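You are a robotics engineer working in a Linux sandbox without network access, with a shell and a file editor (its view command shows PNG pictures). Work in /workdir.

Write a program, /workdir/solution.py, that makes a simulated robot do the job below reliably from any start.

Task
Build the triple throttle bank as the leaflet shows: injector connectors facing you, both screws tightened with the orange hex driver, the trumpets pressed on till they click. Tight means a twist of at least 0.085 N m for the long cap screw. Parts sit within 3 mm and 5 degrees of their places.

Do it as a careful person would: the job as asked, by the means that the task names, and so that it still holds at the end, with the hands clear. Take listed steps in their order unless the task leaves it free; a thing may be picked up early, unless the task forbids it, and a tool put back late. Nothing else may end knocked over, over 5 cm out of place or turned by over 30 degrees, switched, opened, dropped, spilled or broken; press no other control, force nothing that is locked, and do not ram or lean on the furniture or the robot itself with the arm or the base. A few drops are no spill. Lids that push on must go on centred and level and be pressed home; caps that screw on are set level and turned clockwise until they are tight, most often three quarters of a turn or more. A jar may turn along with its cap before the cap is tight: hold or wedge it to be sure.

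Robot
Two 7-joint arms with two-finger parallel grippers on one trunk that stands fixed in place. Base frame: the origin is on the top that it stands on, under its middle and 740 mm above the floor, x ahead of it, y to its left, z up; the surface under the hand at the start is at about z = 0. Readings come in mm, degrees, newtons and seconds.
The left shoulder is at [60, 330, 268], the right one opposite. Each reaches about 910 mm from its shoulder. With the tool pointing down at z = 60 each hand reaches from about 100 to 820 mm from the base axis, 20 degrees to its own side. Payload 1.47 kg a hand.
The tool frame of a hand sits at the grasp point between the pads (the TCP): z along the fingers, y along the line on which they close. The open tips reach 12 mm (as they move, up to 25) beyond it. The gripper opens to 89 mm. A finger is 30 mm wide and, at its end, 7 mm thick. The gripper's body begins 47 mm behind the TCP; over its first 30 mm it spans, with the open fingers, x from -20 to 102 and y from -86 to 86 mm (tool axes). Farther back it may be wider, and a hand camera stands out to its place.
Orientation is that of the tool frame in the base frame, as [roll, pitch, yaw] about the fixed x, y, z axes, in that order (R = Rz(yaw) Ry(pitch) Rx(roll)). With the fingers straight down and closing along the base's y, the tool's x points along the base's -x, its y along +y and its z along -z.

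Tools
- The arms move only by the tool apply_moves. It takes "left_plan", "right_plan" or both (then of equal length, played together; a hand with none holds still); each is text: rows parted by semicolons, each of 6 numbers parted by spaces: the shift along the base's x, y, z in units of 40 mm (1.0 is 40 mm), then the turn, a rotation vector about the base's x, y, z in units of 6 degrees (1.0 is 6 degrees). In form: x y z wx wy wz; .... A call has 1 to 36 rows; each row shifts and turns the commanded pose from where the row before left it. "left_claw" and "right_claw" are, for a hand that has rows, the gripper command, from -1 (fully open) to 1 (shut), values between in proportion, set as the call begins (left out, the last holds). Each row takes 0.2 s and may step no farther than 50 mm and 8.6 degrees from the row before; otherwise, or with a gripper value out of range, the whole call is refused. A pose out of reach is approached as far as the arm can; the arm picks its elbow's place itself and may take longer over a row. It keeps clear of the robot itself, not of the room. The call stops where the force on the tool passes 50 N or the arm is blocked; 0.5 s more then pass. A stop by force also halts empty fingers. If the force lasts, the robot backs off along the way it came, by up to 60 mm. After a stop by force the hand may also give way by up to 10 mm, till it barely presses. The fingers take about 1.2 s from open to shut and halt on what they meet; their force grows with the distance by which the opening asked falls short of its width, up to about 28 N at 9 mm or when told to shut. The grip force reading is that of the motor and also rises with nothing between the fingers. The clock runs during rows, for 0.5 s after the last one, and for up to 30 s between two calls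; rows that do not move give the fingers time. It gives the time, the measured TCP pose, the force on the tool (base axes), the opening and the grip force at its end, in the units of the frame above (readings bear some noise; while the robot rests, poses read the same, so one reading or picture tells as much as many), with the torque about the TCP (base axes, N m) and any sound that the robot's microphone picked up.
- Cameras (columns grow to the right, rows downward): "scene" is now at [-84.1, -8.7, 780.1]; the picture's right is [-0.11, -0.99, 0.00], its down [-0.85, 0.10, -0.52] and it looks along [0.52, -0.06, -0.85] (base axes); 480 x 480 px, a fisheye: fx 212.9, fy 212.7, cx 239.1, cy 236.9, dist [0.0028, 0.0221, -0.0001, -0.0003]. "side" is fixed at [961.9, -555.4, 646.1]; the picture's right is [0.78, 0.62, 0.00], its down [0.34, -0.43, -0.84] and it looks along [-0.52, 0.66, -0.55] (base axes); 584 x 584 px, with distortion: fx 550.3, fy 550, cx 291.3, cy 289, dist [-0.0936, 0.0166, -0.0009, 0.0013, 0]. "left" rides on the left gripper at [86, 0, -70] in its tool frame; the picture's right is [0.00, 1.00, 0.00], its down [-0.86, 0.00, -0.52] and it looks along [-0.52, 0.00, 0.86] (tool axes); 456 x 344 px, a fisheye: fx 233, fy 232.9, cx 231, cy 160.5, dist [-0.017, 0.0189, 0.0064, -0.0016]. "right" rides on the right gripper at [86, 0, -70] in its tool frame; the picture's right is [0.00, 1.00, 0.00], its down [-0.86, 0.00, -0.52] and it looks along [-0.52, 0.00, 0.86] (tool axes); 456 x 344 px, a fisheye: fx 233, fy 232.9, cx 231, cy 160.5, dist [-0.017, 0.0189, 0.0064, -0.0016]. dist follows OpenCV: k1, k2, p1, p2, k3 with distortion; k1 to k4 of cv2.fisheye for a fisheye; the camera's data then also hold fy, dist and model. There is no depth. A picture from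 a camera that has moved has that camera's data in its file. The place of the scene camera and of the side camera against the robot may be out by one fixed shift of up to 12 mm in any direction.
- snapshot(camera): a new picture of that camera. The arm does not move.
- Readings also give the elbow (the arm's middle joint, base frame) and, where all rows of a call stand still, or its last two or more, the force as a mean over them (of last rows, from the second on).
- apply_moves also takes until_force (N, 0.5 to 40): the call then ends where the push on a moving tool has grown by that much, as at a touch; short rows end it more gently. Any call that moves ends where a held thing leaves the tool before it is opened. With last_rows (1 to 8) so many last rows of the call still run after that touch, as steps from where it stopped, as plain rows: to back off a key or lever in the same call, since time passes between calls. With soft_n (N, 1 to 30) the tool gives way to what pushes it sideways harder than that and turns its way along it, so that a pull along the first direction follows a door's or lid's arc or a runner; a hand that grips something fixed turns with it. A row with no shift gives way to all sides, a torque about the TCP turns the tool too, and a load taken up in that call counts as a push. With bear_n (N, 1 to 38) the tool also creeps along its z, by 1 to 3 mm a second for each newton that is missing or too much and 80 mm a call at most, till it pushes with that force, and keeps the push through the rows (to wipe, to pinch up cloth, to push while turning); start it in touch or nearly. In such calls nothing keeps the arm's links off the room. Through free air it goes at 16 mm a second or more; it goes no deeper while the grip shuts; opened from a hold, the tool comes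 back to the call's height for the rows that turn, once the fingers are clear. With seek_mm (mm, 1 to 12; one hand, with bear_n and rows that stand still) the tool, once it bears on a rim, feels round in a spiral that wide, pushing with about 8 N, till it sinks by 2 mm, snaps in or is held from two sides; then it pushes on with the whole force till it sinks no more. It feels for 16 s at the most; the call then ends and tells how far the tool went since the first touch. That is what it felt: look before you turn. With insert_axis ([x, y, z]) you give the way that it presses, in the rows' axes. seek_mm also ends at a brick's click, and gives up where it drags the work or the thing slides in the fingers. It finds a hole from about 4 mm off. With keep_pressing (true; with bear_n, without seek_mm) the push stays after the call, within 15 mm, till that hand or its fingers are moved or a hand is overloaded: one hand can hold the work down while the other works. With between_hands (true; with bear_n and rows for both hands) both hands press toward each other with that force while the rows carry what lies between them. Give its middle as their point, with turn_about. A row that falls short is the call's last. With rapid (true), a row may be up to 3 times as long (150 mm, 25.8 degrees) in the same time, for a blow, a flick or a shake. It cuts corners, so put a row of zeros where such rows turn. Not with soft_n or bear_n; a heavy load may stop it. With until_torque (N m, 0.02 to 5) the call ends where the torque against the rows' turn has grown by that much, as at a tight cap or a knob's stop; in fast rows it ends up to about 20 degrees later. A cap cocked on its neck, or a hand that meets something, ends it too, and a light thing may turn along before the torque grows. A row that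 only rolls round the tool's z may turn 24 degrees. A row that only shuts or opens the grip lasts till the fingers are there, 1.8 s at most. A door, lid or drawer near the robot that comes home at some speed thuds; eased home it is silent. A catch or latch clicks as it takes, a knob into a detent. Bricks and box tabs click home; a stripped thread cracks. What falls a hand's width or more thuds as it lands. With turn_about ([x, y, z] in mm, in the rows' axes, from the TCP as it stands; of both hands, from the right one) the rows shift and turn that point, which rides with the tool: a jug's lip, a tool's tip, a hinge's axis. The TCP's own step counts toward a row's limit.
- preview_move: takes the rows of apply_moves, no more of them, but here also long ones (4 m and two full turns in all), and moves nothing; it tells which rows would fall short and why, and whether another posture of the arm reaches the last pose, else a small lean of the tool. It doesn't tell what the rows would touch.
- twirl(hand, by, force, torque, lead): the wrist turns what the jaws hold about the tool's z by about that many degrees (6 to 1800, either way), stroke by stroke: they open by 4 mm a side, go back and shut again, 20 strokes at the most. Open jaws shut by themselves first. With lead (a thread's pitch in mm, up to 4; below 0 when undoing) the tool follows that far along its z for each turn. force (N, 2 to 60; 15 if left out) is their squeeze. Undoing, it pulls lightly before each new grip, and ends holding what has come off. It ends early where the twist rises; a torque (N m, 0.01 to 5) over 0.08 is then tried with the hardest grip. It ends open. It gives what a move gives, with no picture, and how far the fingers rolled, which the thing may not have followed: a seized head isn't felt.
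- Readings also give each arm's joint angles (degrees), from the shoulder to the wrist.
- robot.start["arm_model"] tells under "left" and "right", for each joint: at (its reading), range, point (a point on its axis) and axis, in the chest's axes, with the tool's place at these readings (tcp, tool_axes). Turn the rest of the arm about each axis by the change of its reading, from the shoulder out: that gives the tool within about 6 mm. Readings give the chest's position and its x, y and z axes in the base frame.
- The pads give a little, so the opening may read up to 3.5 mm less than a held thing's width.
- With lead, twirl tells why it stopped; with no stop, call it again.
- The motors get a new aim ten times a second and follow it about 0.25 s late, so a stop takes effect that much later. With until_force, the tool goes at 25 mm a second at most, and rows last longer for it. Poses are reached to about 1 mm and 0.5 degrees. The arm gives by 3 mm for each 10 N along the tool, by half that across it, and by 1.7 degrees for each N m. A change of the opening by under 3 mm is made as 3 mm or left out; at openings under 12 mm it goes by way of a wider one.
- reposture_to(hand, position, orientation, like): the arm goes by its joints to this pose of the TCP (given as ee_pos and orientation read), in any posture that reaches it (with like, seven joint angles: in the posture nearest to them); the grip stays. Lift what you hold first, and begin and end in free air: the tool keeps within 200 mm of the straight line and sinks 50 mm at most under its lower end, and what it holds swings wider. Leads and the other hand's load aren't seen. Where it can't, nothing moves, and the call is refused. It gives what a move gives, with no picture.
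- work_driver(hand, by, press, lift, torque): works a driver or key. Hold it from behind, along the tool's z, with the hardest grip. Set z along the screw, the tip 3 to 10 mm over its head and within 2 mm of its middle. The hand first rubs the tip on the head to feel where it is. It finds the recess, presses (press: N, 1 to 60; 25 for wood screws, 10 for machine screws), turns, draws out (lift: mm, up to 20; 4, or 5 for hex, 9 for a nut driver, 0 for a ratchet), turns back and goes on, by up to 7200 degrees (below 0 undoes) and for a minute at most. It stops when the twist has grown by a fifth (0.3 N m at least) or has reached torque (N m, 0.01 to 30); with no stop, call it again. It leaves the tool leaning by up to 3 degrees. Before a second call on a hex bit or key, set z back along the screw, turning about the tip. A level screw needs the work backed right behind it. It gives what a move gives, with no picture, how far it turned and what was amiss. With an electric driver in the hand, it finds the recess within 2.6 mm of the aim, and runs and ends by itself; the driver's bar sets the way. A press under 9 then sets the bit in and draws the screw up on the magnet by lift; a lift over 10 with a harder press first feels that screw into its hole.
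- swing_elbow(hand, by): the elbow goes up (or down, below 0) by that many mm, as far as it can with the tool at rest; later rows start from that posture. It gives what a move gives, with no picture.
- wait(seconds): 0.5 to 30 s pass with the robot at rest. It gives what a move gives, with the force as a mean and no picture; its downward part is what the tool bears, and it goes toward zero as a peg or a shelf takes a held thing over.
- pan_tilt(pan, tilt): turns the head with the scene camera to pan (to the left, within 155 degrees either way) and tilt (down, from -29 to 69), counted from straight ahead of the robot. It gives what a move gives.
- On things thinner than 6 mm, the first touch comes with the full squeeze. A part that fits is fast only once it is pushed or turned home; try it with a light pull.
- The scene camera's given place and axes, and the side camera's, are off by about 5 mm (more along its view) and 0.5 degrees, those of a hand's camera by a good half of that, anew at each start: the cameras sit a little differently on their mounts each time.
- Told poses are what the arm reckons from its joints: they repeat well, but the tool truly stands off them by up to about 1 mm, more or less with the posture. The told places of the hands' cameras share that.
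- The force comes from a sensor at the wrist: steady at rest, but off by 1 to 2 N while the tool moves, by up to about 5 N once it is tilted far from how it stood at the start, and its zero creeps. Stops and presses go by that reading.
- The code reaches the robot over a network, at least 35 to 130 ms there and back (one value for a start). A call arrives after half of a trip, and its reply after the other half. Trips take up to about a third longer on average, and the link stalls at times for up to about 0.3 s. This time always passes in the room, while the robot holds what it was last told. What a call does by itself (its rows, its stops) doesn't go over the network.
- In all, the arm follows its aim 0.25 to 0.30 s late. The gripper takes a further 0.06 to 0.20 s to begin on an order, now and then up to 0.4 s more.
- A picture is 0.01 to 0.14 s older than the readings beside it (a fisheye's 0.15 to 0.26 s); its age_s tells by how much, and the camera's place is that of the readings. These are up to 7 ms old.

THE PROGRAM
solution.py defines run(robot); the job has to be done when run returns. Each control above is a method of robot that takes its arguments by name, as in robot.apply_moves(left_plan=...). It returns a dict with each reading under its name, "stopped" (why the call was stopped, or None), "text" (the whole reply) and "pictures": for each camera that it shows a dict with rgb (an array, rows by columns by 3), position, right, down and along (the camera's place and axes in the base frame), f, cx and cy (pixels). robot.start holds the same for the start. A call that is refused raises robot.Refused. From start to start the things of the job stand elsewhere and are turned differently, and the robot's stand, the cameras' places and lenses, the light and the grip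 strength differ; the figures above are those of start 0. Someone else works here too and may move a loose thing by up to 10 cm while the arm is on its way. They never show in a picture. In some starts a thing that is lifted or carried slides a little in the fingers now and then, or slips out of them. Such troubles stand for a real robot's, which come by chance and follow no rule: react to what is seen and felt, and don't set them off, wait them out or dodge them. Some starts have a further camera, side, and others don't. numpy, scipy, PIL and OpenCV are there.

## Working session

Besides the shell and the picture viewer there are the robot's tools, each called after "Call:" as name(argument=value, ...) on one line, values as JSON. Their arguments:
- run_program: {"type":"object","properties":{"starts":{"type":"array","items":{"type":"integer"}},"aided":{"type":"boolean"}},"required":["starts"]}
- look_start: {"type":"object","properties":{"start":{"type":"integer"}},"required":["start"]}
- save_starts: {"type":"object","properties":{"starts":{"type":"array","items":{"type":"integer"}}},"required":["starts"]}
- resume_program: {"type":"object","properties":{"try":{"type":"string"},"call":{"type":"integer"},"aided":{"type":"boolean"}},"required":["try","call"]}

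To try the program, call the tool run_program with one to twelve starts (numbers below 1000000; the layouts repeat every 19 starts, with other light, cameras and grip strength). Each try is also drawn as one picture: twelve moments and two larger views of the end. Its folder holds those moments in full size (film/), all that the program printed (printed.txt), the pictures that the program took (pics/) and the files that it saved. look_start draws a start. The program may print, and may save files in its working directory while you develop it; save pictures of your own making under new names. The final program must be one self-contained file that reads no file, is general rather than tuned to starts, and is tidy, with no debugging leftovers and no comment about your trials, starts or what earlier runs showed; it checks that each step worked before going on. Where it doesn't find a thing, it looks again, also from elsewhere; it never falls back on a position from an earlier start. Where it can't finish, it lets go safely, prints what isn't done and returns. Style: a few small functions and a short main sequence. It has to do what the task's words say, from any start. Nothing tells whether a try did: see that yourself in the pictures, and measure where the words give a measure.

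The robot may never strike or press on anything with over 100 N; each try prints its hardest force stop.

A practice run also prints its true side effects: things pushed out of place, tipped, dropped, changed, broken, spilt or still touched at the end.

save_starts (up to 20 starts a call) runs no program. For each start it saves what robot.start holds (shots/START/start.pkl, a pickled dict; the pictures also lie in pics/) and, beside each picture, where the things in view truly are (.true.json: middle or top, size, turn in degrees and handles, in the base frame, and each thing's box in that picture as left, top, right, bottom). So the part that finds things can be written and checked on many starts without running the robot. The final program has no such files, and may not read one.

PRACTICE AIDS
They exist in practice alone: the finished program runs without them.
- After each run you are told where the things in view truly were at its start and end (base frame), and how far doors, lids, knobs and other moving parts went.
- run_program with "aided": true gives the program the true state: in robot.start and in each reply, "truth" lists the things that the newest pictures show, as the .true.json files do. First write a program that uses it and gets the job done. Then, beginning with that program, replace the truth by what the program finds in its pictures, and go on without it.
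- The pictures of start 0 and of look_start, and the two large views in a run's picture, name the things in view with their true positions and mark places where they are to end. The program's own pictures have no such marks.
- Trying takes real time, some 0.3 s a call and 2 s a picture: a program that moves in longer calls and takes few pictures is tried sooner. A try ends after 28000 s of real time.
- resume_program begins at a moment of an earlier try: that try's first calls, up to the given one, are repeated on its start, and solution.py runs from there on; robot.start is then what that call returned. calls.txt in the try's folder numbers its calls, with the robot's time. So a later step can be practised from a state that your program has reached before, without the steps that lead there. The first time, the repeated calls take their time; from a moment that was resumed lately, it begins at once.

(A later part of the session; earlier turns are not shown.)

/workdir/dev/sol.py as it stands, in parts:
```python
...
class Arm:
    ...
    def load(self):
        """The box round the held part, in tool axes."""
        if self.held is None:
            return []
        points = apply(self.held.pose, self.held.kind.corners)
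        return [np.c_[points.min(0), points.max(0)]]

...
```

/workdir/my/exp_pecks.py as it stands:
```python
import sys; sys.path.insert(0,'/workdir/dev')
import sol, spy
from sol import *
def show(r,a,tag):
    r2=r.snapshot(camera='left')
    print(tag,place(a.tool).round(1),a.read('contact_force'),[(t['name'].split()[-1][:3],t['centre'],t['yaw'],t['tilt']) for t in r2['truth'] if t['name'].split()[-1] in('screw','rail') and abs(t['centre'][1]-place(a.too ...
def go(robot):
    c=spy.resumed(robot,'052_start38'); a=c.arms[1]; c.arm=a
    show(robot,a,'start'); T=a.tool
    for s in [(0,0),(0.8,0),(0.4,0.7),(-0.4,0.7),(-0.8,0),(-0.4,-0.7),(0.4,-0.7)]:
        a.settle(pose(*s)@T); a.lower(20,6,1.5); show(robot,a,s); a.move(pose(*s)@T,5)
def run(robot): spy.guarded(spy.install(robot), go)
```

Call:
resume_program(try="056_start57", call=467, aided=true)

```text
start 57: the program ran to its end; ended at 599 s after 33 calls; force stops 0; side effects: bank screw2 is still touched; picture: runs/060_start57/film.png
truly, at the start (base frame, mm): seat seal middle [520.0, -141.0, 6.0], turned 170.0 degrees; rail injector middle [486.0, -298.0, 34.0], turned 125.0 degrees; seat seal middle [526.0, -53.0, 6.0], turned -125.0 degrees; rail injector middle [448.0, -90.0, 34.0], turned 101.0 degrees; seat seal middle [607.0, -121.0, 6.0], turned 161.0 degrees; rail injector middle [300.0, -252.0, 34.0], turned -69.0 degrees; rail spacer middle [560.0, 48.0, 15.0], turned -28.0 degrees; rail spacer middle [385.0, -102.0, 15.0], turned -65.0 degrees; fuel rail middle [617.0, 83.0, 16.0], turned 91.0 degrees; long cap screw middle [490.0, 303.0, 30.0], turned 90.0 degrees; long cap screw middle [490.0, 347.0, 30.0], turned 90.0 degrees; intake trumpet middle [409.0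, 280.0, 23.0], turned 95.0 degrees; intake trumpet middle [471.0, 534.0, 23.0], turned 142.0 degrees; intake trumpet middle [527.0, 221.0, 23.0], turned -44.0 degrees; triple bank leaflet middle [227.0, 3.0, 133.0], turned 83.0 degrees; large hex driver middle [570.0, 425.0, 80.0], turned 90.0 degrees
truly, at the end (base frame, mm): seat seal middle [450.0, -5.0, 52.0], turned 154.0 degrees; rail injector middle [484.0, -273.0, 9.0], turned 166.0 degrees; seat seal middle [450.0, 75.0, 51.0], turned -128.0 degrees; rail injector middle [457.0, -5.0, 70.0], turned 91.0 degrees; seat seal middle [450.0, 155.0, 51.0], turned 143.0 degrees; rail injector middle [457.0, 75.0, 69.0], turned 90.0 degrees; rail spacer middle [475.0, 35.0, 75.0], turned 0.0 degrees; rail spacer middle [400.0, -123.0, 15.0], turned -63.0 degrees; fuel rail middle [462.0, 87.0, 105.0], turned 90.0 degrees; long cap screw middle [490.0, 303.0, 30.0], turned 90.0 degrees; long cap screw middle [476.0, 34.0, 124.0], turned 91.0 degrees; intake trumpet middle [409.0, 280.0, 23.0], turned 95.0 degrees; intake trumpet middle [471.0, 534.0, 23.0], turned 142.0 degrees; intake trumpet middle [527.0, 221.0, 23.0], turned -44.0 degrees; triple bank leaflet middle [227.0, 3.0, 133.0], turned 83.0 degrees; large hex driver middle [570.0, 425.0, 80.0], turned 90.0 degrees
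start [483.9  34.7 165.9] [-0.3 -0.6 -0.4] [('rai', [462.0, 87.0, 105.0], 90.0, 2), ('scr', [476.0, 35.0, 125.0], 91.0, 1)]
(0, 0) [483.6  35.  146.8] [-0.6 -0.8 -0.2] [('rai', [462.0, 87.0, 105.0], 90.0, 2), ('scr', [476.0, 35.0, 105.0], 91.0, 1)]
(0.8, 0) [484.9  34.8 146.4] [-0.6 -0.7 -0.4] [('rai', [462.0, 87.0, 105.0], 90.0, 2), ('scr', [477.0, 35.0, 105.0], 91.0, 2)]
(0.4, 0.7) [484.4  35.5 146.5] [-0.5 -0.7 -0.4] [('rai', [462.0, 87.0, 105.0], 90.0, 2), ('scr', [476.0, 35.0, 105.0], 91.0, 2)]
(-0.4, 0.7) [484.4  35.2 146.3] [-0.4 -0.7 -0.3] [('rai', [462.0, 87.0, 105.0], 90.0, 2), ('scr', [476.0, 35.0, 105.0], 91.0, 2)]
(-0.8, 0) [482.9  34.4 146.1] [-0.2 -0.6 -0.1] [('rai', [462.0, 87.0, 105.0], 90.0, 2), ('scr', [475.0, 34.0, 105.0], 91.0, 1)]
(-0.4, -0.7) [484.   34.  146.2] [-0.3 -0.5 -0.2] [('rai', [462.0, 87.0, 105.0], 90.0, 2), ('scr', [476.0, 34.0, 105.0], 91.0, 1)]
(0.4, -0.7) [484.6  33.9 146.8] [-0.6 -0.7  0. ] [('rai', [462.0, 87.0, 105.0], 90.0, 2), ('scr', [476.0, 34.0, 106.0], 91.0, 2)]
```

```bash
cd /workdir && cp dev/sol.py solution.py && ls runs/056_start57 runs/060_start57 runs/058_start57; cat runs/056_start57/printed.txt; cat runs/058_start57/printed.txt | head -20; cat runs/059_start59/printed.txt | head; sed -n '480,620p' runs/056_start57/calls.txt | awk '{printf "%s:%s:%s ", $1,$2,substr($4,1,5)}'; cat dev/cm.py dev/pl.py
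```

```text
runs/056_start57:
calls.txt
film
film.png
pics
printed.txt
solution.py

runs/058_start57:
calls.pkl
calls.txt
cell.pkl
film
film.png
pics
printed.txt
solution.py
trace.txt

runs/060_start57:
calls.pkl
calls.txt
cell.pkl
film
film.png
pics
printed.txt
solution.py
trace.txt
Trouble: the screw does not go in.
Trouble: the screw was missed.
Trouble: no screw was found.
Trouble: no screw was found.
Trouble: no screw was found.
Trouble: no screw was found.
Trouble: no screw was found.
Trouble: no screw was found.
Trouble: no screw was found.
Trouble: no screw was found.
Trouble: no screw was found.
Trouble: no screw was found.
Not done: putting the screws in, tightening the screws, putting the driver back, setting the connectors straight, the trumpets
start [450.   -5.2 115.7] [ 0.9 -0.2  0.4] [('seal', [450.0, -5.0, 52.0], 0, [45.0, 58.0]), ('injector', [458.0, -5.0, 70.0], 0, [35.0, 104.0])]
12 [449.3  -5.3 115.5] [ 0.4 -0.4  0.4] [('seal', [450.0, -5.0, 51.0], 0, [45.0, 57.0]), ('injector', [457.0, -5.0, 69.0], 0, [35.0, 103.0])]
18 [449.5  -5.  115. ] [1.3 0.1 0.6] [('seal', [450.0, -5.0, 51.0], 0, [45.0, 57.0]), ('injector', [457.0, -5.0, 69.0], 0, [35.0, 103.0])]
24 [449.7  -4.8 115. ] [0.8 0.  0.2] [('seal', [450.0, -5.0, 51.0], 0, [45.0, 57.0]), ('injector', [457.0, -5.0, 69.0], 0, [35.0, 103.0])]
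30 [449.6  -5.2 112.9] [ 1.4  1.6 -1.4] [('seal', [450.0, -5.0, 51.0], 0, [45.0, 57.0]), ('injector', [457.0, -5.0, 69.0], 0, [35.0, 104.0])]
free [449.2  -5.1 153.9] [ 0.3 -0.5  0.6] [('seal', [450.0, -5.0, 51.0], 0, [45.0, 57.0]), ('injector', [457.0, -5.0, 69.0], 0, [35.0, 103.0])]
start [449.8 -98.9 116.5] [0.2 0.1 0.1] [('seal', [450.0, -106.0, 52.0], 2, [45.0, 58.0]), ('injector', [457.0, -105.0, 70.0], 0, [36.0, 104.0])]
12 [449.3 -99.2 116.2] [ 1.1  0.  -0.3] [('seal', [450.0, -106.0, 52.0], 1, [45.0, 58.0]), ('injector', [457.0, -106.0, 70.0], 1, [35.0, 104.0])]
18 [449.2 -99.1 115.7] [ 0.7  0.7 -0.6] [('seal', [450.0, -106.0, 51.0], 1, [45.0, 57.0]), ('injector', [457.0, -106.0, 69.0], 1, [35.0, 103.0])]
24 [449.2 -99.1 115.6] [ 1.6  1.7 -1. ] [('seal', [450.0, -105.0, 51.0], 0, [45.0, 57.0]), ('injector', [457.0, -106.0, 69.0], 1, [35.0, 103.0])]
30 [449.  -99.3 112.5] [ 1.6  2.  -0.4] [('seal', [450.0, -105.0, 51.0], 0, [45.0, 57.0]), ('injector', [457.0, -106.0, 69.0], 0, [35.0, 103.0])]
free [448.6 -99.6 152.7] [ 0.7  0.  -0.3] [('seal', [450.0, -105.0, 51.0], 0, [45.0, 57.0]), ('injector', [457.0, -106.0, 69.0], 1, [35.0, 103.0])]
480:569.6:apply 481:570.4:apply 482:571.2:apply 483:573.0:apply 484:573.8:apply 485:574.6:apply 486:575.4:apply 487:576.2:apply 488:577.0:apply 489:577.8:apply 490:579.7:apply 491:580.5:apply 492:581.3:apply 493:583.2:apply 494:584.0:apply 495:584.8:apply 496:585.6:apply 497:586.4:apply 498:587.2:apply 499:588.0:apply 500:590.0:apply 501:590.8:apply 502:591.5:apply 503:592.4:apply 504:593.1:apply 505:595.0:apply 506:595.8:apply 507:596.8:apply 508:597.6:apply 509:598.4:apply 510:599.2:apply 511:600.0:apply 512:601.9:apply 513:602.7:apply 514:603.5:apply 515:605.3:apply 516:606.1:apply 517:606.9:apply 518:607.7:apply 519:608.5:apply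 520:609.3:apply 521:610.1:apply 522:612.0:apply 523:612.8:apply 524:613.6:apply 525:614.4:apply 526:615.2:apply 527:616.0:apply 528:616.8:apply 529:618.9:apply 530:619.7:apply 531:620.5:apply 532:622.6:apply 533:624.4:apply 534:625.4:apply 535:626.2:apply 536:627.0:apply 537:627.9:apply 538:630.2:apply 539:631.0:apply 540:631.8:apply 541:632.6:apply 542:634.8:apply 543:635.9:apply 544:636.9:apply 545:639.4:apply 546:640.6:apply 547:641.6:apply 548:642.4:apply 549:643.2:apply 550:644.0:apply 551:644.8:apply 552:647.3:apply 553:648.3:apply 554:649.1:apply 555:651.7:apply 556:652.8:apply 557:653.6:apply 558:654.4:apply 559:655.2:apply 560:656.0:apply 561:658.8:apply 562:659.8:apply 563:660.5:apply 564:661.4:apply 565:663.9:apply 566:664.9:apply 567:665.7:apply 568:666.5:apply 569:669.0:apply 570:670.0:apply 571:670.9:apply 572:671.7:apply 573:672.5:apply 574:673.3:apply 575:674.1:apply 576:676.6:apply 577:677.6:apply 578:678.4:apply 579:679.2:apply 580:680.8:apply 581:681.6:apply 582:682.4:apply 583:684.7:apply 584:685.7:apply 585:686.5:apply 586:689.1:apply 587:690.1:apply 588:690.9:apply 589:693.3:apply 590:694.4:apply 591:695.2:apply 592:696.0:apply 593:696.8:apply 594:697.6:apply 595:698.5:apply 596:701.0:apply 597:702.1:apply 598:703.0:apply 599:705.5:apply 600:706.5:apply 601:707.3:apply 602:709.9:apply 603:711.0:apply 604:711.8:apply 605:712.6:apply 606:713.4:apply 607:714.2:apply 608:715.0:apply 609:717.8:apply 610:718.8:apply 611:719.6:apply 612:720.4:apply 613:721.2:apply 614:724.0:apply 615:725.0:apply 616:727.0:apply 617:728.8:repos 618:729.8:wait 619:729.9:snaps 620:733.1:apply """calls round a picture: cm.py RUN PIC [n]"""
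import glob,sys
d=glob.glob(f'/workdir/runs/{sys.argv[1]}*')[0]
pics=sorted(p for p in (int(f.split('/')[-1].split('_')[0]) for f in glob.glob(d+'/pics/*.png')) if p)
L=[l.split() for l in open(d+'/calls.txt')]
m=dict(zip(pics,[int(l[0]) for l in L if l[-1]=='snapshot'])); c=m[int(sys.argv[2])]
print(' '.join(f'{l[0]}:{l[1]}:{l[-1][:3]}' for l in L[c-1:c+int((sys.argv+[20])[3])]))
"""list a run's pictures with camera place: pl.py RUN from to"""
import sys,glob,json,numpy as np
d=glob.glob(f'/workdir/runs/{sys.argv[1]}*')[0]
for i,f in sorted((int(f.split('/')[-1].split('_')[0]),f) for f in glob.glob(d+'/pics/*.json')):
    if int(sys.argv[2])<=i<=int(sys.argv[3]) and i:
        j=json.load(open(f)); R=np.array([j['right'],j['down'],j['along']]).T
        M=np.array([[0,1,0],[-0.856,0,-0.517],[-0.517,0,0.856]]).T; T=R@M.T; p=np.array(j['position'])-T@[86.2,0,-70]
        print(f"{i}{f.split('_')[-1][0]}({p[0]:.0f},{p[1]:.0f},{p[2]:.0f})",end=' ')
print()
```

```bash
cd /workdir && cp my/exp_pecks.py solution.py && sed -i 's/a.lower(20,6,1.5)/a.lower(44,6,1.5)/' solution.py && sed -n '485,560p' runs/056_start59/calls.txt | awk '{printf "%s:%s:%s ", $1,$2,substr($4,1,5)}'
```

```text
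485:602.9:apply 486:603.7:apply 487:604.6:apply 488:606.0:apply 489:607.4:apply 490:608.6:wait 491:608.7:snaps 492:609.9:apply 493:611.6:apply 494:614.2:repos 495:616.6:apply 496:617.8:wait 497:617.9:snaps 498:619.1:apply 499:621.3:apply 500:622.1:apply 501:624.0:apply 502:624.8:apply 503:625.7:apply 504:626.5:apply 505:628.5:apply 506:629.3:apply 507:631.2:apply 508:632.0:apply 509:632.9:apply 510:633.7:apply 511:634.6:apply 512:635.4:apply 513:636.3:apply 514:638.3:apply 515:639.2:apply 516:640.2:apply 517:642.0:apply 518:642.8:apply 519:643.6:apply 520:644.5:apply 521:645.4:apply 522:646.2:apply 523:647.0:apply 524:648.9:apply 525:649.7:apply 526:650.6:apply 527:651.4:apply 528:652.3:apply 529:653.1:apply 530:653.9:apply 531:655.9:apply 532:656.7:apply 533:657.6:apply 534:659.5:apply 535:660.4:apply 536:661.2:apply 537:662.0:apply 538:664.0:apply 539:664.9:apply 540:665.7:apply 541:666.5:apply 542:667.4:apply 543:668.2:apply 544:669.1:apply 545:671.0:apply 546:671.9:apply 547:672.7:apply 548:674.7:apply 549:675.5:apply 550:676.4:apply 551:678.3:apply 552:679.1:apply 553:680.0:apply 554:681.9:apply 555:682.7:apply 556:683.6:apply 557:684.4:apply 558:686.5:apply 559:687.3:apply 560:689.3:apply 
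```

Call:
resume_program(try="056_start59", call=499, aided=true)

```text
start 59: the program ran to its end; ended at 663 s after 35 calls; force stops 0; side effects: bank screw2 is still touched; picture: runs/061_start59/film.png
truly, at the start (base frame, mm): seat seal middle [481.0, -207.0, 6.0], turned 26.0 degrees; rail injector middle [482.0, -442.0, 34.0], turned 102.0 degrees; seat seal middle [616.0, -122.0, 6.0], turned -103.0 degrees; rail injector middle [610.0, -223.0, 34.0], turned 153.0 degrees; seat seal middle [221.0, -348.0, 6.0], turned -172.0 degrees; rail injector middle [299.0, -462.0, 34.0], turned -89.0 degrees; rail spacer middle [581.0, -294.0, 15.0], turned 137.0 degrees; rail spacer middle [526.0, -110.0, 15.0], turned 101.0 degrees; fuel rail middle [604.0, 64.0, 16.0], turned 94.0 degrees; long cap screw middle [490.0, 203.0, 30.0], turned 90.0 degrees; long cap screw middle [490.0, 247.0, 30.0], turned 90.0 degrees; intake trumpet middle [426.0, 152.0, 23.0], turned -34.0 degrees; intake trumpet middle [285.0, 290.0, 23.0], turned 53.0 degrees; intake trumpet middle [390.0, 268.0, 23.0], turned 78.0 degrees; large hex driver middle [570.0, 325.0, 80.0], turned 90.0 degrees; triple bank leaflet middle [228.0, -74.0, 133.0], turned 97.0 degrees
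truly, at the end (base frame, mm): seat seal middle [450.0, -25.0, 51.0], turned -78.0 degrees; rail injector middle [457.0, 55.0, 69.0], turned 87.0 degrees; seat seal middle [450.0, -106.0, 52.0], turned -119.0 degrees; rail injector middle [457.0, -25.0, 69.0], turned 91.0 degrees; seat seal middle [450.0, 55.0, 51.0], turned 174.0 degrees; rail injector middle [457.0, -105.0, 70.0], turned 91.0 degrees; rail spacer middle [475.0, 15.0, 75.0], turned 138.0 degrees; rail spacer middle [475.0, -66.0, 75.0], turned 90.0 degrees; fuel rail middle [461.0, -14.0, 106.0], turned 90.0 degrees; long cap screw middle [490.0, 203.0, 30.0], turned 90.0 degrees; long cap screw middle [475.0, -67.0, 122.0], turned 80.0 degrees; intake trumpet middle [426.0, 152.0, 23.0], turned -34.0 degrees; intake trumpet middle [285.0, 290.0, 23.0], turned 53.0 degrees; intake trumpet middle [390.0, 268.0, 23.0], turned 78.0 degrees; triple bank leaflet middle [228.0, -74.0, 133.0], turned 97.0 degrees; large hex driver middle [570.0, 325.0, 80.0], turned 90.0 degrees
start [483.2 -65.6 162.5] [ 0.  -0.4  1.7] [('rai', [461.0, -14.0, 106.0], 90.0, 1), ('scr', [477.0, -65.0, 122.0], 90.0, 2)]
(0, 0) [483.6 -65.9 162.4] [ 0.  -0.3  1.8] [('rai', [461.0, -14.0, 106.0], 89.0, 1), ('scr', [477.0, -65.0, 122.0], 90.0, 3)]
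(0.8, 0) [483.4 -66.1 162.3] [-0.1 -0.2  1.9] [('rai', [461.0, -14.0, 106.0], 89.0, 1), ('scr', [477.0, -64.0, 122.0], 90.0, 3)]
(0.4, 0.7) [484.4 -65.  162.5] [ 0.2 -0.3  1.8] [('rai', [461.0, -13.0, 106.0], 89.0, 1), ('scr', [478.0, -63.0, 122.0], 90.0, 4)]
(-0.4, 0.7) [483.3 -65.  162.3] [ 0.3 -0.1  1.8] [('rai', [461.0, -13.0, 106.0], 89.0, 1), ('scr', [476.0, -63.0, 122.0], 90.0, 5)]
(-0.8, 0) [483.  -66.4 161.9] [ 0.  -0.6  1.8] [('rai', [461.0, -13.0, 106.0], 89.0, 2), ('scr', [476.0, -65.0, 122.0], 90.0, 5)]
(-0.4, -0.7) [481.8 -65.3 122.4] [ 0.3  0.  -2. ] [('rai', [461.0, -13.0, 106.0], 90.0, 2), ('scr', [475.0, -65.0, 83.0], 85.0, 0)]
(0.4, -0.7) [482.5 -65.6 122.5] [-2.9  1.8  2.3] [('rai', [461.0, -13.0, 106.0], 90.0, 2), ('scr', [475.0, -65.0, 82.0], 80.0, 0)]
```

```bash
cd /workdir && cp dev/sol.py solution.py && cat dev/crop.py; cat dev/pm.py; python3 - <<'E'
import glob
for r,c in (('056_start57',464),('056_start59',497)):
    d=glob.glob(f'/workdir/runs/{r}*')[0]
    pics=sorted(p for p in (int(f.split('/')[-1].split('_')[0]) for f in glob.glob(d+'/pics/*.png')) if p)
    L=[l.split() for l in open(d+'/calls.txt')]
    m=dict(zip([int(l[0]) for l in L if l[-1]=='snapshot'],pics))
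    print(r,[(k,v) for k,v in m.items() if c-30<k<c+300])
E
```

```text
"""crop.py out cols x0,y0,x1,y1 RUN:PIC ..."""
import sys,glob
from PIL import Image, ImageDraw
out,cols,box=sys.argv[1],int(sys.argv[2]),tuple(map(int,sys.argv[3].split(','))); it=sys.argv[4:]
W=1800//cols; H=W*(box[3]-box[1])//(box[2]-box[0]); M=Image.new('RGB',(W*cols,H*-(-len(it)//cols)))
for k,a in enumerate(it):
    r,i=a.split(':'); f=glob.glob(f'/workdir/runs/{r}*/pics/{int(i):03d}_*.png')[0]
    im=Image.open(f).convert('RGB').crop(box).resize((W,H),Image.BICUBIC).point(lambda v:min(255,v*1.5)); ImageDraw.Draw(im).text((5,5),a,fill='yellow'); M.paste(im,((k%cols)*W,(k//cols)*H))
M.save(f'/workdir/my/{out}.png')
"""montage of a run's pictures: pm.py RUN first count [out] [cols]"""
import sys,glob,re
from PIL import Image, ImageDraw
d=glob.glob(f'/workdir/runs/{sys.argv[1]}*')[0]
fs=sorted((int(f.split('/')[-1].split('_')[0]),f) for f in glob.glob(d+'/pics/*.png'))
if ',' in sys.argv[2]: want=set(map(int,sys.argv[2].split(','))); fs=[x for x in fs if x[0] in want]
else: fs=[x for x in fs if x[0]>=int(sys.argv[2])][:int(sys.argv[3])]
cols=int(sys.argv[5]) if len(sys.argv)>5 else 4; sc=float(sys.argv[6]) if len(sys.argv)>6 else 1
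W,H=int(456*sc),int(344*sc)
M=Image.new('RGB',(W*cols,H*-(-len(fs)//cols)))
for k,(i,f) in enumerate(fs):
    im=Image.open(f).convert('RGB').resize((W,H),Image.BICUBIC); ImageDraw.Draw(im).text((5,5),str(i),fill='yellow'); M.paste(im,((k%cols)*W,(k//cols)*H))
M.save('/workdir/my/'+(sys.argv[4] if len(sys.argv)>4 else 'pm')+'.png')
056_start57 [(435, 479), (440, 484), (443, 487), (446, 490), (450, 494), (453, 498), (458, 503), (464, 509), (619, 669), (633, 684), (640, 691), (648, 699), (651, 702), (662, 714), (668, 720), (698, 751), (702, 755), (706, 759), (709, 762), (712, 765), (717, 770), (720, 773), (723, 776), (726, 779), (729, 782), (732, 786), (735, 789), (738, 792), (741, 795), (744, 798), (747, 801), (750, 804), (753, 807), (756, 810), (759, 813), (763, 817)]
056_start59 [(469, 517), (472, 520), (475, 523), (479, 527), (482, 530), (491, 540), (497, 546), (643, 697), (660, 714), (663, 718), (677, 732), (680, 735), (692, 747), (699, 754), (724, 780), (728, 784), (731, 787), (745, 802), (749, 806), (752, 809), (755, 812), (760, 817), (763, 820), (766, 823), (769, 826), (772, 829), (775, 832), (778, 835), (781, 838), (784, 841), (787, 845), (790, 848), (793, 851), (796, 854)]
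```

```bash
cd /workdir && python3 dev/crop.py out 3 130,110,330,270 056_start57:503 056_start57:509 056_start57:669 056_start59:540 056_start59:546 056_start59:697
```

```text
(no output)
```

View /workdir/my/out.png

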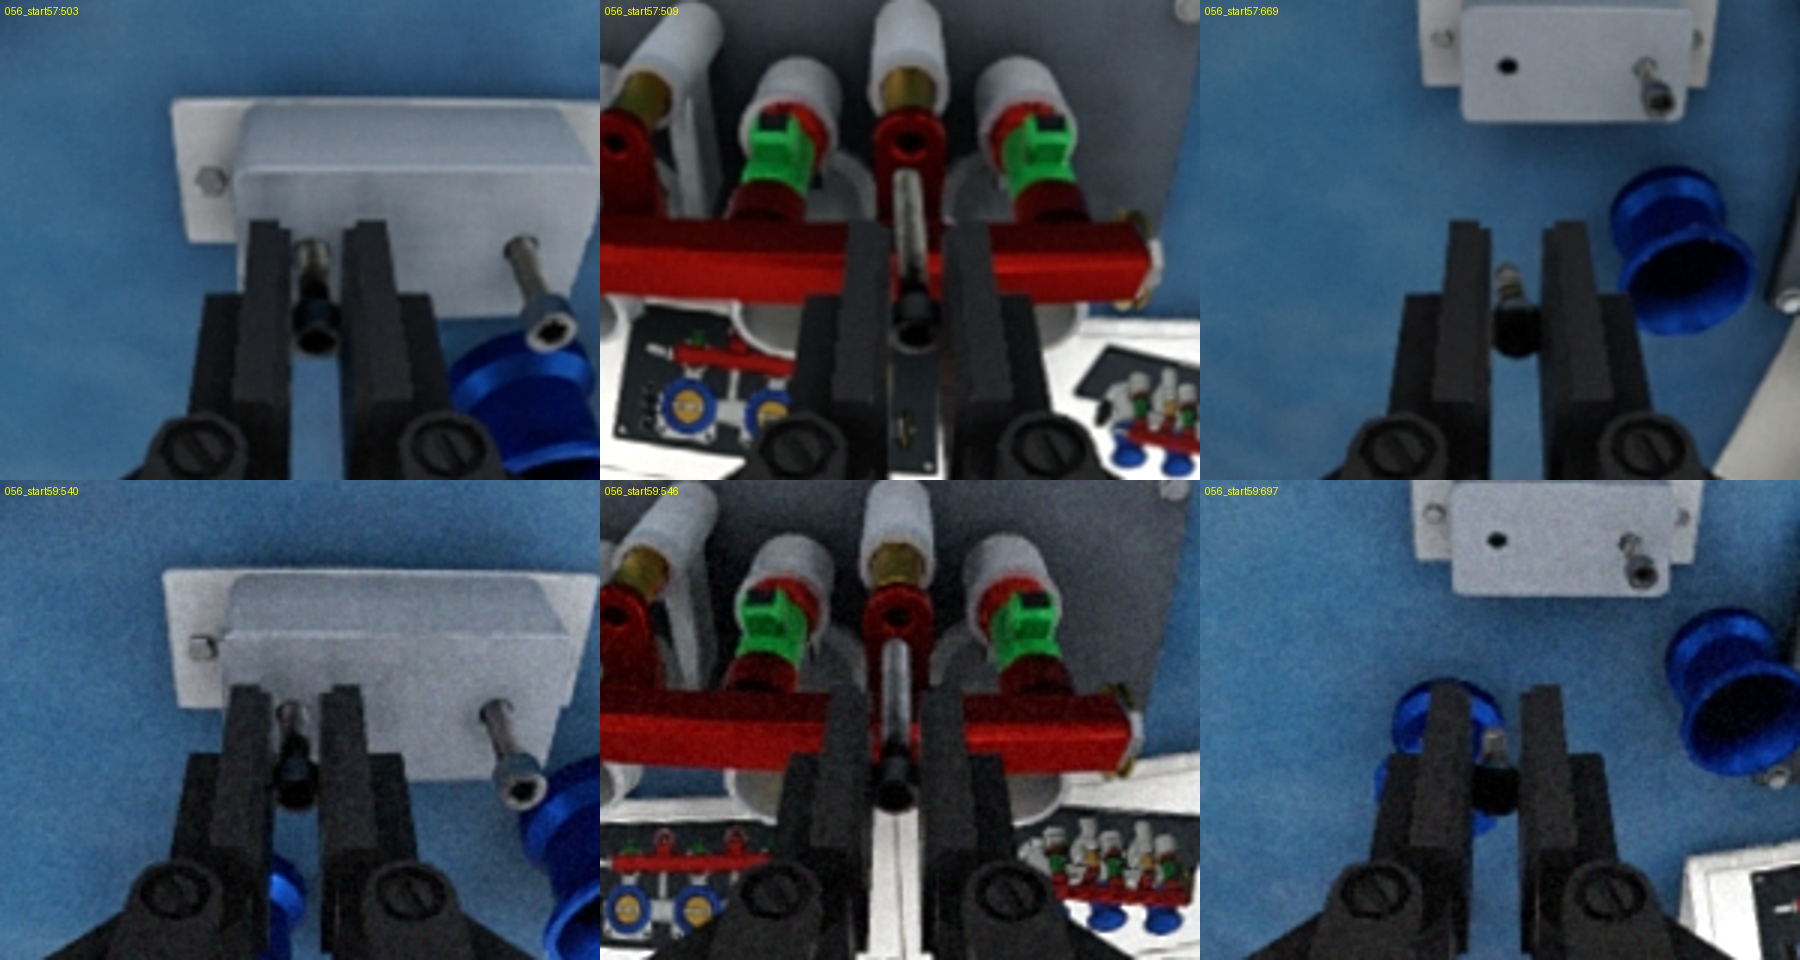

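```bash
cd /workdir && cat dev/pecks.py; grep -h "HELD screw" runs/05[0-4]*/trace.txt runs/04[5-9]*/trace.txt | sed 's/^ *//' | head -50; grep -h -A1 "SLIDE grey" runs/05[0-4]*/trace.txt runs/04[5-9]*/trace.txt | grep SLIDE | sed 's/^ *//' | head -50
```

```text
import glob,re,numpy as np,collections,sys
D=collections.defaultdict(list)
for f in sorted(glob.glob('/workdir/runs/0*/trace.txt')):
    if f.split('/')[-2][:3] not in sys.argv[1:]: continue
    L=open(f).read().split('\n'); n=None; back=False
    for l in L:
        if m:=re.search(r'> fetch +(\w+)',l): kind=m[1]
        if '> put_back' in l: back=True
        if '> offer' in l: back=False
        if '> feel_in' in l: n=0
        if n is not None and "'until_force': 6" in l: n+=1
        if n is not None and ('> let_go' in l or '! feel_in' in l): D[kind+' back'*back].append(n if 'let_go' in l else -n); n=None
for k,v in D.items(): print(k,sorted(collections.Counter(v).items()))
#541 HELD screw err(tool) [ 1.7 -0.4 -0.6] tilt 1 dyaw  w 9.8
#576 HELD screw err(tool) [ 1.7  0.4 -0.2] tilt 0 dyaw  w 9.8
#557 HELD screw err(tool) [ 0.6 -0.3  0.2] tilt 1 dyaw  w 9.6
#595 HELD screw err(tool) [ 1.1  0.  -0.3] tilt 1 dyaw  w 9.6
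#622 HELD screw err(tool) [-0.5  0.7 -0.2] tilt 1 dyaw  w 9.6
#654 HELD screw err(tool) [-0.2 -0.2 -0.4] tilt 0 dyaw  w 9.6
#627 HELD screw err(tool) [ 1.2 -0.8  0.5] tilt 0 dyaw  w 9.7
#653 HELD screw err(tool) [1.2 0.3 0.3] tilt 0 dyaw  w 9.7
#791 HELD screw err(tool) [ 0.6  1.6 -0.2] tilt 1 dyaw  w 9.6
#827 HELD screw err(tool) [ 0.3  1.2 -0.7] tilt 1 dyaw  w 9.6
#516 HELD screw err(tool) [-0.3 -0.6  0.5] tilt 0 dyaw  w 9.7
#550 HELD screw err(tool) [ 0.4 -0.8 -0.3] tilt 1 dyaw  w 9.7
#572 HELD screw err(tool) [ 2.5  0.9 -0.5] tilt 1 dyaw  w 9.7
#608 HELD screw err(tool) [ 2.3  1.1 -0.3] tilt 1 dyaw  w 9.7
#614 HELD screw err(tool) [ 1.5  0.3 -0.6] tilt 1 dyaw  w 9.9
#644 HELD screw err(tool) [ 1.3  0.2 -0.1] tilt 1 dyaw  w 9.7
#451 HELD screw err(tool) [-0.3  0.2  0.5] tilt 0 dyaw  w 9.6
#477 HELD screw err(tool) [-0.2  0.1 -0.5] tilt 1 dyaw  w 9.6
#525 HELD screw err(tool) [ 1.2  0.2 -0.6] tilt 1 dyaw  w 9.7
#550 HELD screw err(tool) [ 1.4  0.3 -0.5] tilt 1 dyaw  w 9.9
#713 HELD screw err(tool) [-0.9  0.4 -0.3] tilt 1 dyaw  w 9.7
#740 HELD screw err(tool) [-1.2  0.7 -0.5] tilt 1 dyaw  w 9.7
#98 HELD screw err(tool) [ -5.9 -24.9 144. ] tilt 87 dyaw  w 0.0
#101 HELD screw err(tool) [ 38.5 -13.  144.2] tilt 87 dyaw  w 0.0
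#95 HELD screw err(tool) [ 24.9  -7.  118.6] tilt 0 dyaw  w 0.0
#176 HELD screw err(tool) [ 2.1  0.9 -0.5] tilt 87 dyaw  w 9.6
#213 HELD screw err(tool) [ 3.  -0.6  0.4] tilt 2 dyaw  w 9.6
#251 HELD screw err(tool) [ -3.8  23.4 145. ] tilt 87 dyaw  w 0.0
#97 HELD screw err(tool) [ 15.1  -0.6 143.7] tilt 87 dyaw  w 0.0
#185 HELD screw err(tool) [-0.3 -0.5 -0.1] tilt 87 dyaw  w 10.0
#218 HELD screw err(tool) [ 2.2 -0.7 -1.9] tilt 1 dyaw  w 9.6
#254 HELD screw err(tool) [ 47.9  52.2 144.9] tilt 87 dyaw  w 0.0
#101 HELD screw err(tool) [ 27.3  36.9 117.9] tilt 0 dyaw  w 0.0
#197 HELD screw err(tool) [ 0.4 -1.2 -0.3] tilt 87 dyaw  w 9.6
#227 HELD screw err(tool) [ 5.4 -0.4 -1.3] tilt 0 dyaw  w 9.6
#261 HELD screw err(tool) [  6.3   7.5 144.9] tilt 87 dyaw  w 0.0
#350 HELD screw err(tool) [-0.3 -0.5  0.4] tilt 87 dyaw  w 9.6
#380 HELD screw err(tool) [ 2.6 -0.7  0.4] tilt 2 dyaw  w 9.6
#405 HELD screw err(tool) [1.8 1.  0.2] tilt 1 dyaw  w 10.0
#93 HELD screw err(tool) [  8.8 -13.  144.2] tilt 87 dyaw  w 0.0
#185 HELD screw err(tool) [ 0.9  0.4 -0.2] tilt 0 dyaw  w 9.6
#226 HELD screw err(tool) [  4.2  -4.9 134.4] tilt 85 dyaw  w 0.0
#655 HELD screw err(tool) [ 1.6 -0.2 -0.3] tilt 1 dyaw  w 9.6
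#659 HELD screw err(tool) [ 0.5 -0.6  2.8] tilt 2 dyaw  w 9.6
#700 HELD screw err(tool) [ 1.2 -1.  -0.1] tilt 0 dyaw  w 9.6
#733 HELD screw err(tool) [ 2.4 -1.5 -0.3] tilt 1 dyaw  w 9.6
#527 HELD screw err(tool) [ 1.4  0.1 -0.5] tilt 0 dyaw  w 9.7
#552 HELD screw err(tool) [ 0.2 -0.3 -0.1] tilt 1 dyaw  w 9.7
#609 HELD screw err(tool) [ 14.7 -17.  137.4] tilt 87 dyaw  w 0.0
#635 HELD screw err(tool) [ 0.3  0.8 -0.3] tilt 1 dyaw  w 9.5
SLIDE grey [ 0.9 -0.1 -1.3] tilt 1.1 s0.75
SLIDE grey [ 0.1  0.2 -0.3] tilt 0.1 s0.79
SLIDE grey [ 0.5 -0.1 -0.9] tilt 0.6 s0.71
SLIDE grey [ 0.9  0.3 -1.2] tilt 1.1 s0.69
SLIDE grey [ 0.9  1.  -2.1] tilt 1.1 s0.62
SLIDE grey [ 1.3 -0.1 -2. ] tilt 1.5 s0.71
SLIDE grey [ 0.1 -0.6 -0.4] tilt 0.1 s0.82
SLIDE grey [ 0.7 -0.2 -0.1] tilt 0.7 s0.82
SLIDE grey [ 1.1  0.2 -0.8] tilt 1.3 s0.76
SLIDE grey [ 0.4 -0.  -1.5] tilt 0.5 s0.76
SLIDE grey [-0.2 -0.1 -0.4] tilt -0.2 s0.84
SLIDE grey [-0.3 -0.5 -0.3] tilt -0.4 s0.78
SLIDE grey [ 1.5  0.5 -1.2] tilt 1.8 s0.73
SLIDE grey [ 0.3  0.1 -0.2] tilt 0.3 s0.81
SLIDE grey [ 1.5  0.5 -1.2] tilt 1.8 s0.80
SLIDE grey [ 2.4  0.  -2.4] tilt 2.9 s0.69
SLIDE grey [ 0.2  0.3 -0.6] tilt 0.2 s0.77
SLIDE grey [-0.1 -0.1 -0.4] tilt -0.1 s0.79
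SLIDE grey [ 2.6 -0.1 -4. ] tilt 3.2 s0.81
SLIDE grey [-0.2 -0.4  0. ] tilt -0.2 s0.79
SLIDE grey [-0.3  0.1 -1. ] tilt -0.3 s0.80
SLIDE grey [-0.6  0.  -0.5] tilt -0.7 s0.80
SLIDE grey [0.4 0.  0.1] tilt 0.5 s0.64
SLIDE grey [ 2.5  0.2 -3.3] tilt 3.0 s0.75
SLIDE grey [-4.7  0.4  2.9] tilt -5.6 s0.69
SLIDE grey [ 2.   0.4 -3.3] tilt 2.5 s0.74
SLIDE grey [ 0.6 -0.8  0.1] tilt 0.7 s0.84
SLIDE grey [ 0.8 -0.   0.1] tilt 0.9 s0.79
SLIDE grey [ 0.4 -0.5 -1. ] tilt 0.4 s0.80
SLIDE grey [ 0.8  0.4 -0.5] tilt 0.9 s0.67
SLIDE grey [-0.4 -0.1 -0.4] tilt -0.5 s0.76
SLIDE grey [ 0.7  0.  -1.8] tilt 0.8 s0.77
SLIDE grey [ 2.3 -0.2 -3.2] tilt 2.8 s0.78
SLIDE grey [ 2.8 -0.1 -4. ] tilt 3.5 s0.70
SLIDE grey [-2.4 -0.1  4.4] tilt -3.1 s0.75
SLIDE grey [ 2.8 -0.1 -4.2] tilt 3.5 s0.79
SLIDE grey [-2.  -0.1  4.5] tilt -2.6 s0.74
SLIDE grey [ 2.6  0.3 -3.3] tilt 3.2 s0.78
SLIDE grey [-3.1  0.6  4.2] tilt -3.7 s0.38
SLIDE grey [-0.2 -0.3 -0.8] tilt -0.3 s0.71
SLIDE grey [ 0.7 -0.4 -1.7] tilt 0.8 s0.76
```

```bash
cd /workdir && python3 - <<'E'
import glob,json,numpy as np
# number of apply_moves between the offer picture and the next picture, for screws
M=np.array([[0,1,0],[-0.856,0,-0.517],[-0.517,0,0.856]]).T
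for d in sorted(glob.glob('runs/053*')+glob.glob('runs/056*')):
    fs=sorted((int(f.split('/')[-1].split('_')[0]),f) for f in glob.glob(d+'/pics/*.json'))
    fs=[x for x in fs if x[0]]
    L=[l.split() for l in open(d+'/calls.txt')]
    snaps=[int(l[0]) for l in L if l[-1]=='snapshot']
    out=[]
    for k,((i,f),c) in enumerate(zip(fs,snaps)):
        j=json.load(open(f)); R=np.array([j['right'],j['down'],j['along']]).T; T=R@M.T; p=np.array(j['position'])-T@[86.2,0,-70]
        if 176<p[2]<182 and 466<p[0]<486 and k+1<len(snaps):
            out.append(f"{i}({p[0]:.1f},{p[1]:.1f},{p[2]:.1f}) n={snaps[k+1]-c}")
    print(d[5:],*out)
E
```

```text
053_start44 633(480.9,-164.2,181.4) n=10 667(481.7,-83.3,181.4) n=9
053_start45 601(483.0,-65.9,180.9) n=6 630(482.3,14.8,179.5) n=9
053_start46 603(480.7,35.2,179.9) n=6 640(480.4,115.5,180.0) n=6
053_start47 572(482.1,-64.7,180.3) n=10 606(482.3,14.2,180.4) n=9
053_start48 838(481.1,-64.9,180.0) n=6 863(481.1,14.3,180.3) n=8
053_start49 557(481.8,-115.6,179.6) n=6 594(480.9,-35.2,179.6) n=6
053_start50 593(482.6,-64.8,179.1) n=6 622(480.9,14.1,180.3) n=6
053_start51 599(480.2,-164.8,180.1) n=8 631(481.7,-83.9,180.4) n=6
053_start52 540(482.5,34.6,178.7) n=10 575(480.9,116.2,179.5) n=6
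053_start53 545(482.2,-67.3,179.2) n=6 570(481.1,14.6,180.6) n=10
053_start54 766(482.8,-63.8,179.3) n=6
053_start55
056_start56 587(480.6,33.4,179.9) n=10 620(481.1,114.8,179.7) n=9
056_start57 509(482.9,33.8,179.9) n=155 720(483.0,33.8,179.9) n=30
056_start58 613(482.9,-63.4,179.8) n=8 650(481.2,15.3,179.0) n=10
056_start59 546(480.8,-65.0,179.6) n=146 754(480.2,-64.7,179.3) n=25
056_start60 518(481.4,-64.2,179.9) n=6 555(480.7,15.0,180.3) n=10
056_start61
056_start62 530(482.3,-64.5,180.8) n=6 566(479.4,15.0,179.9) n=6
056_start63 560(480.9,-165.2,179.9) n=6 592(481.1,-85.2,180.2) n=7
056_start64 689(482.2,-67.0,179.0) n=7 714(483.2,14.6,180.2) n=6
056_start65 551(480.2,33.1,180.8) n=6 582(481.1,113.9,179.3) n=8
```

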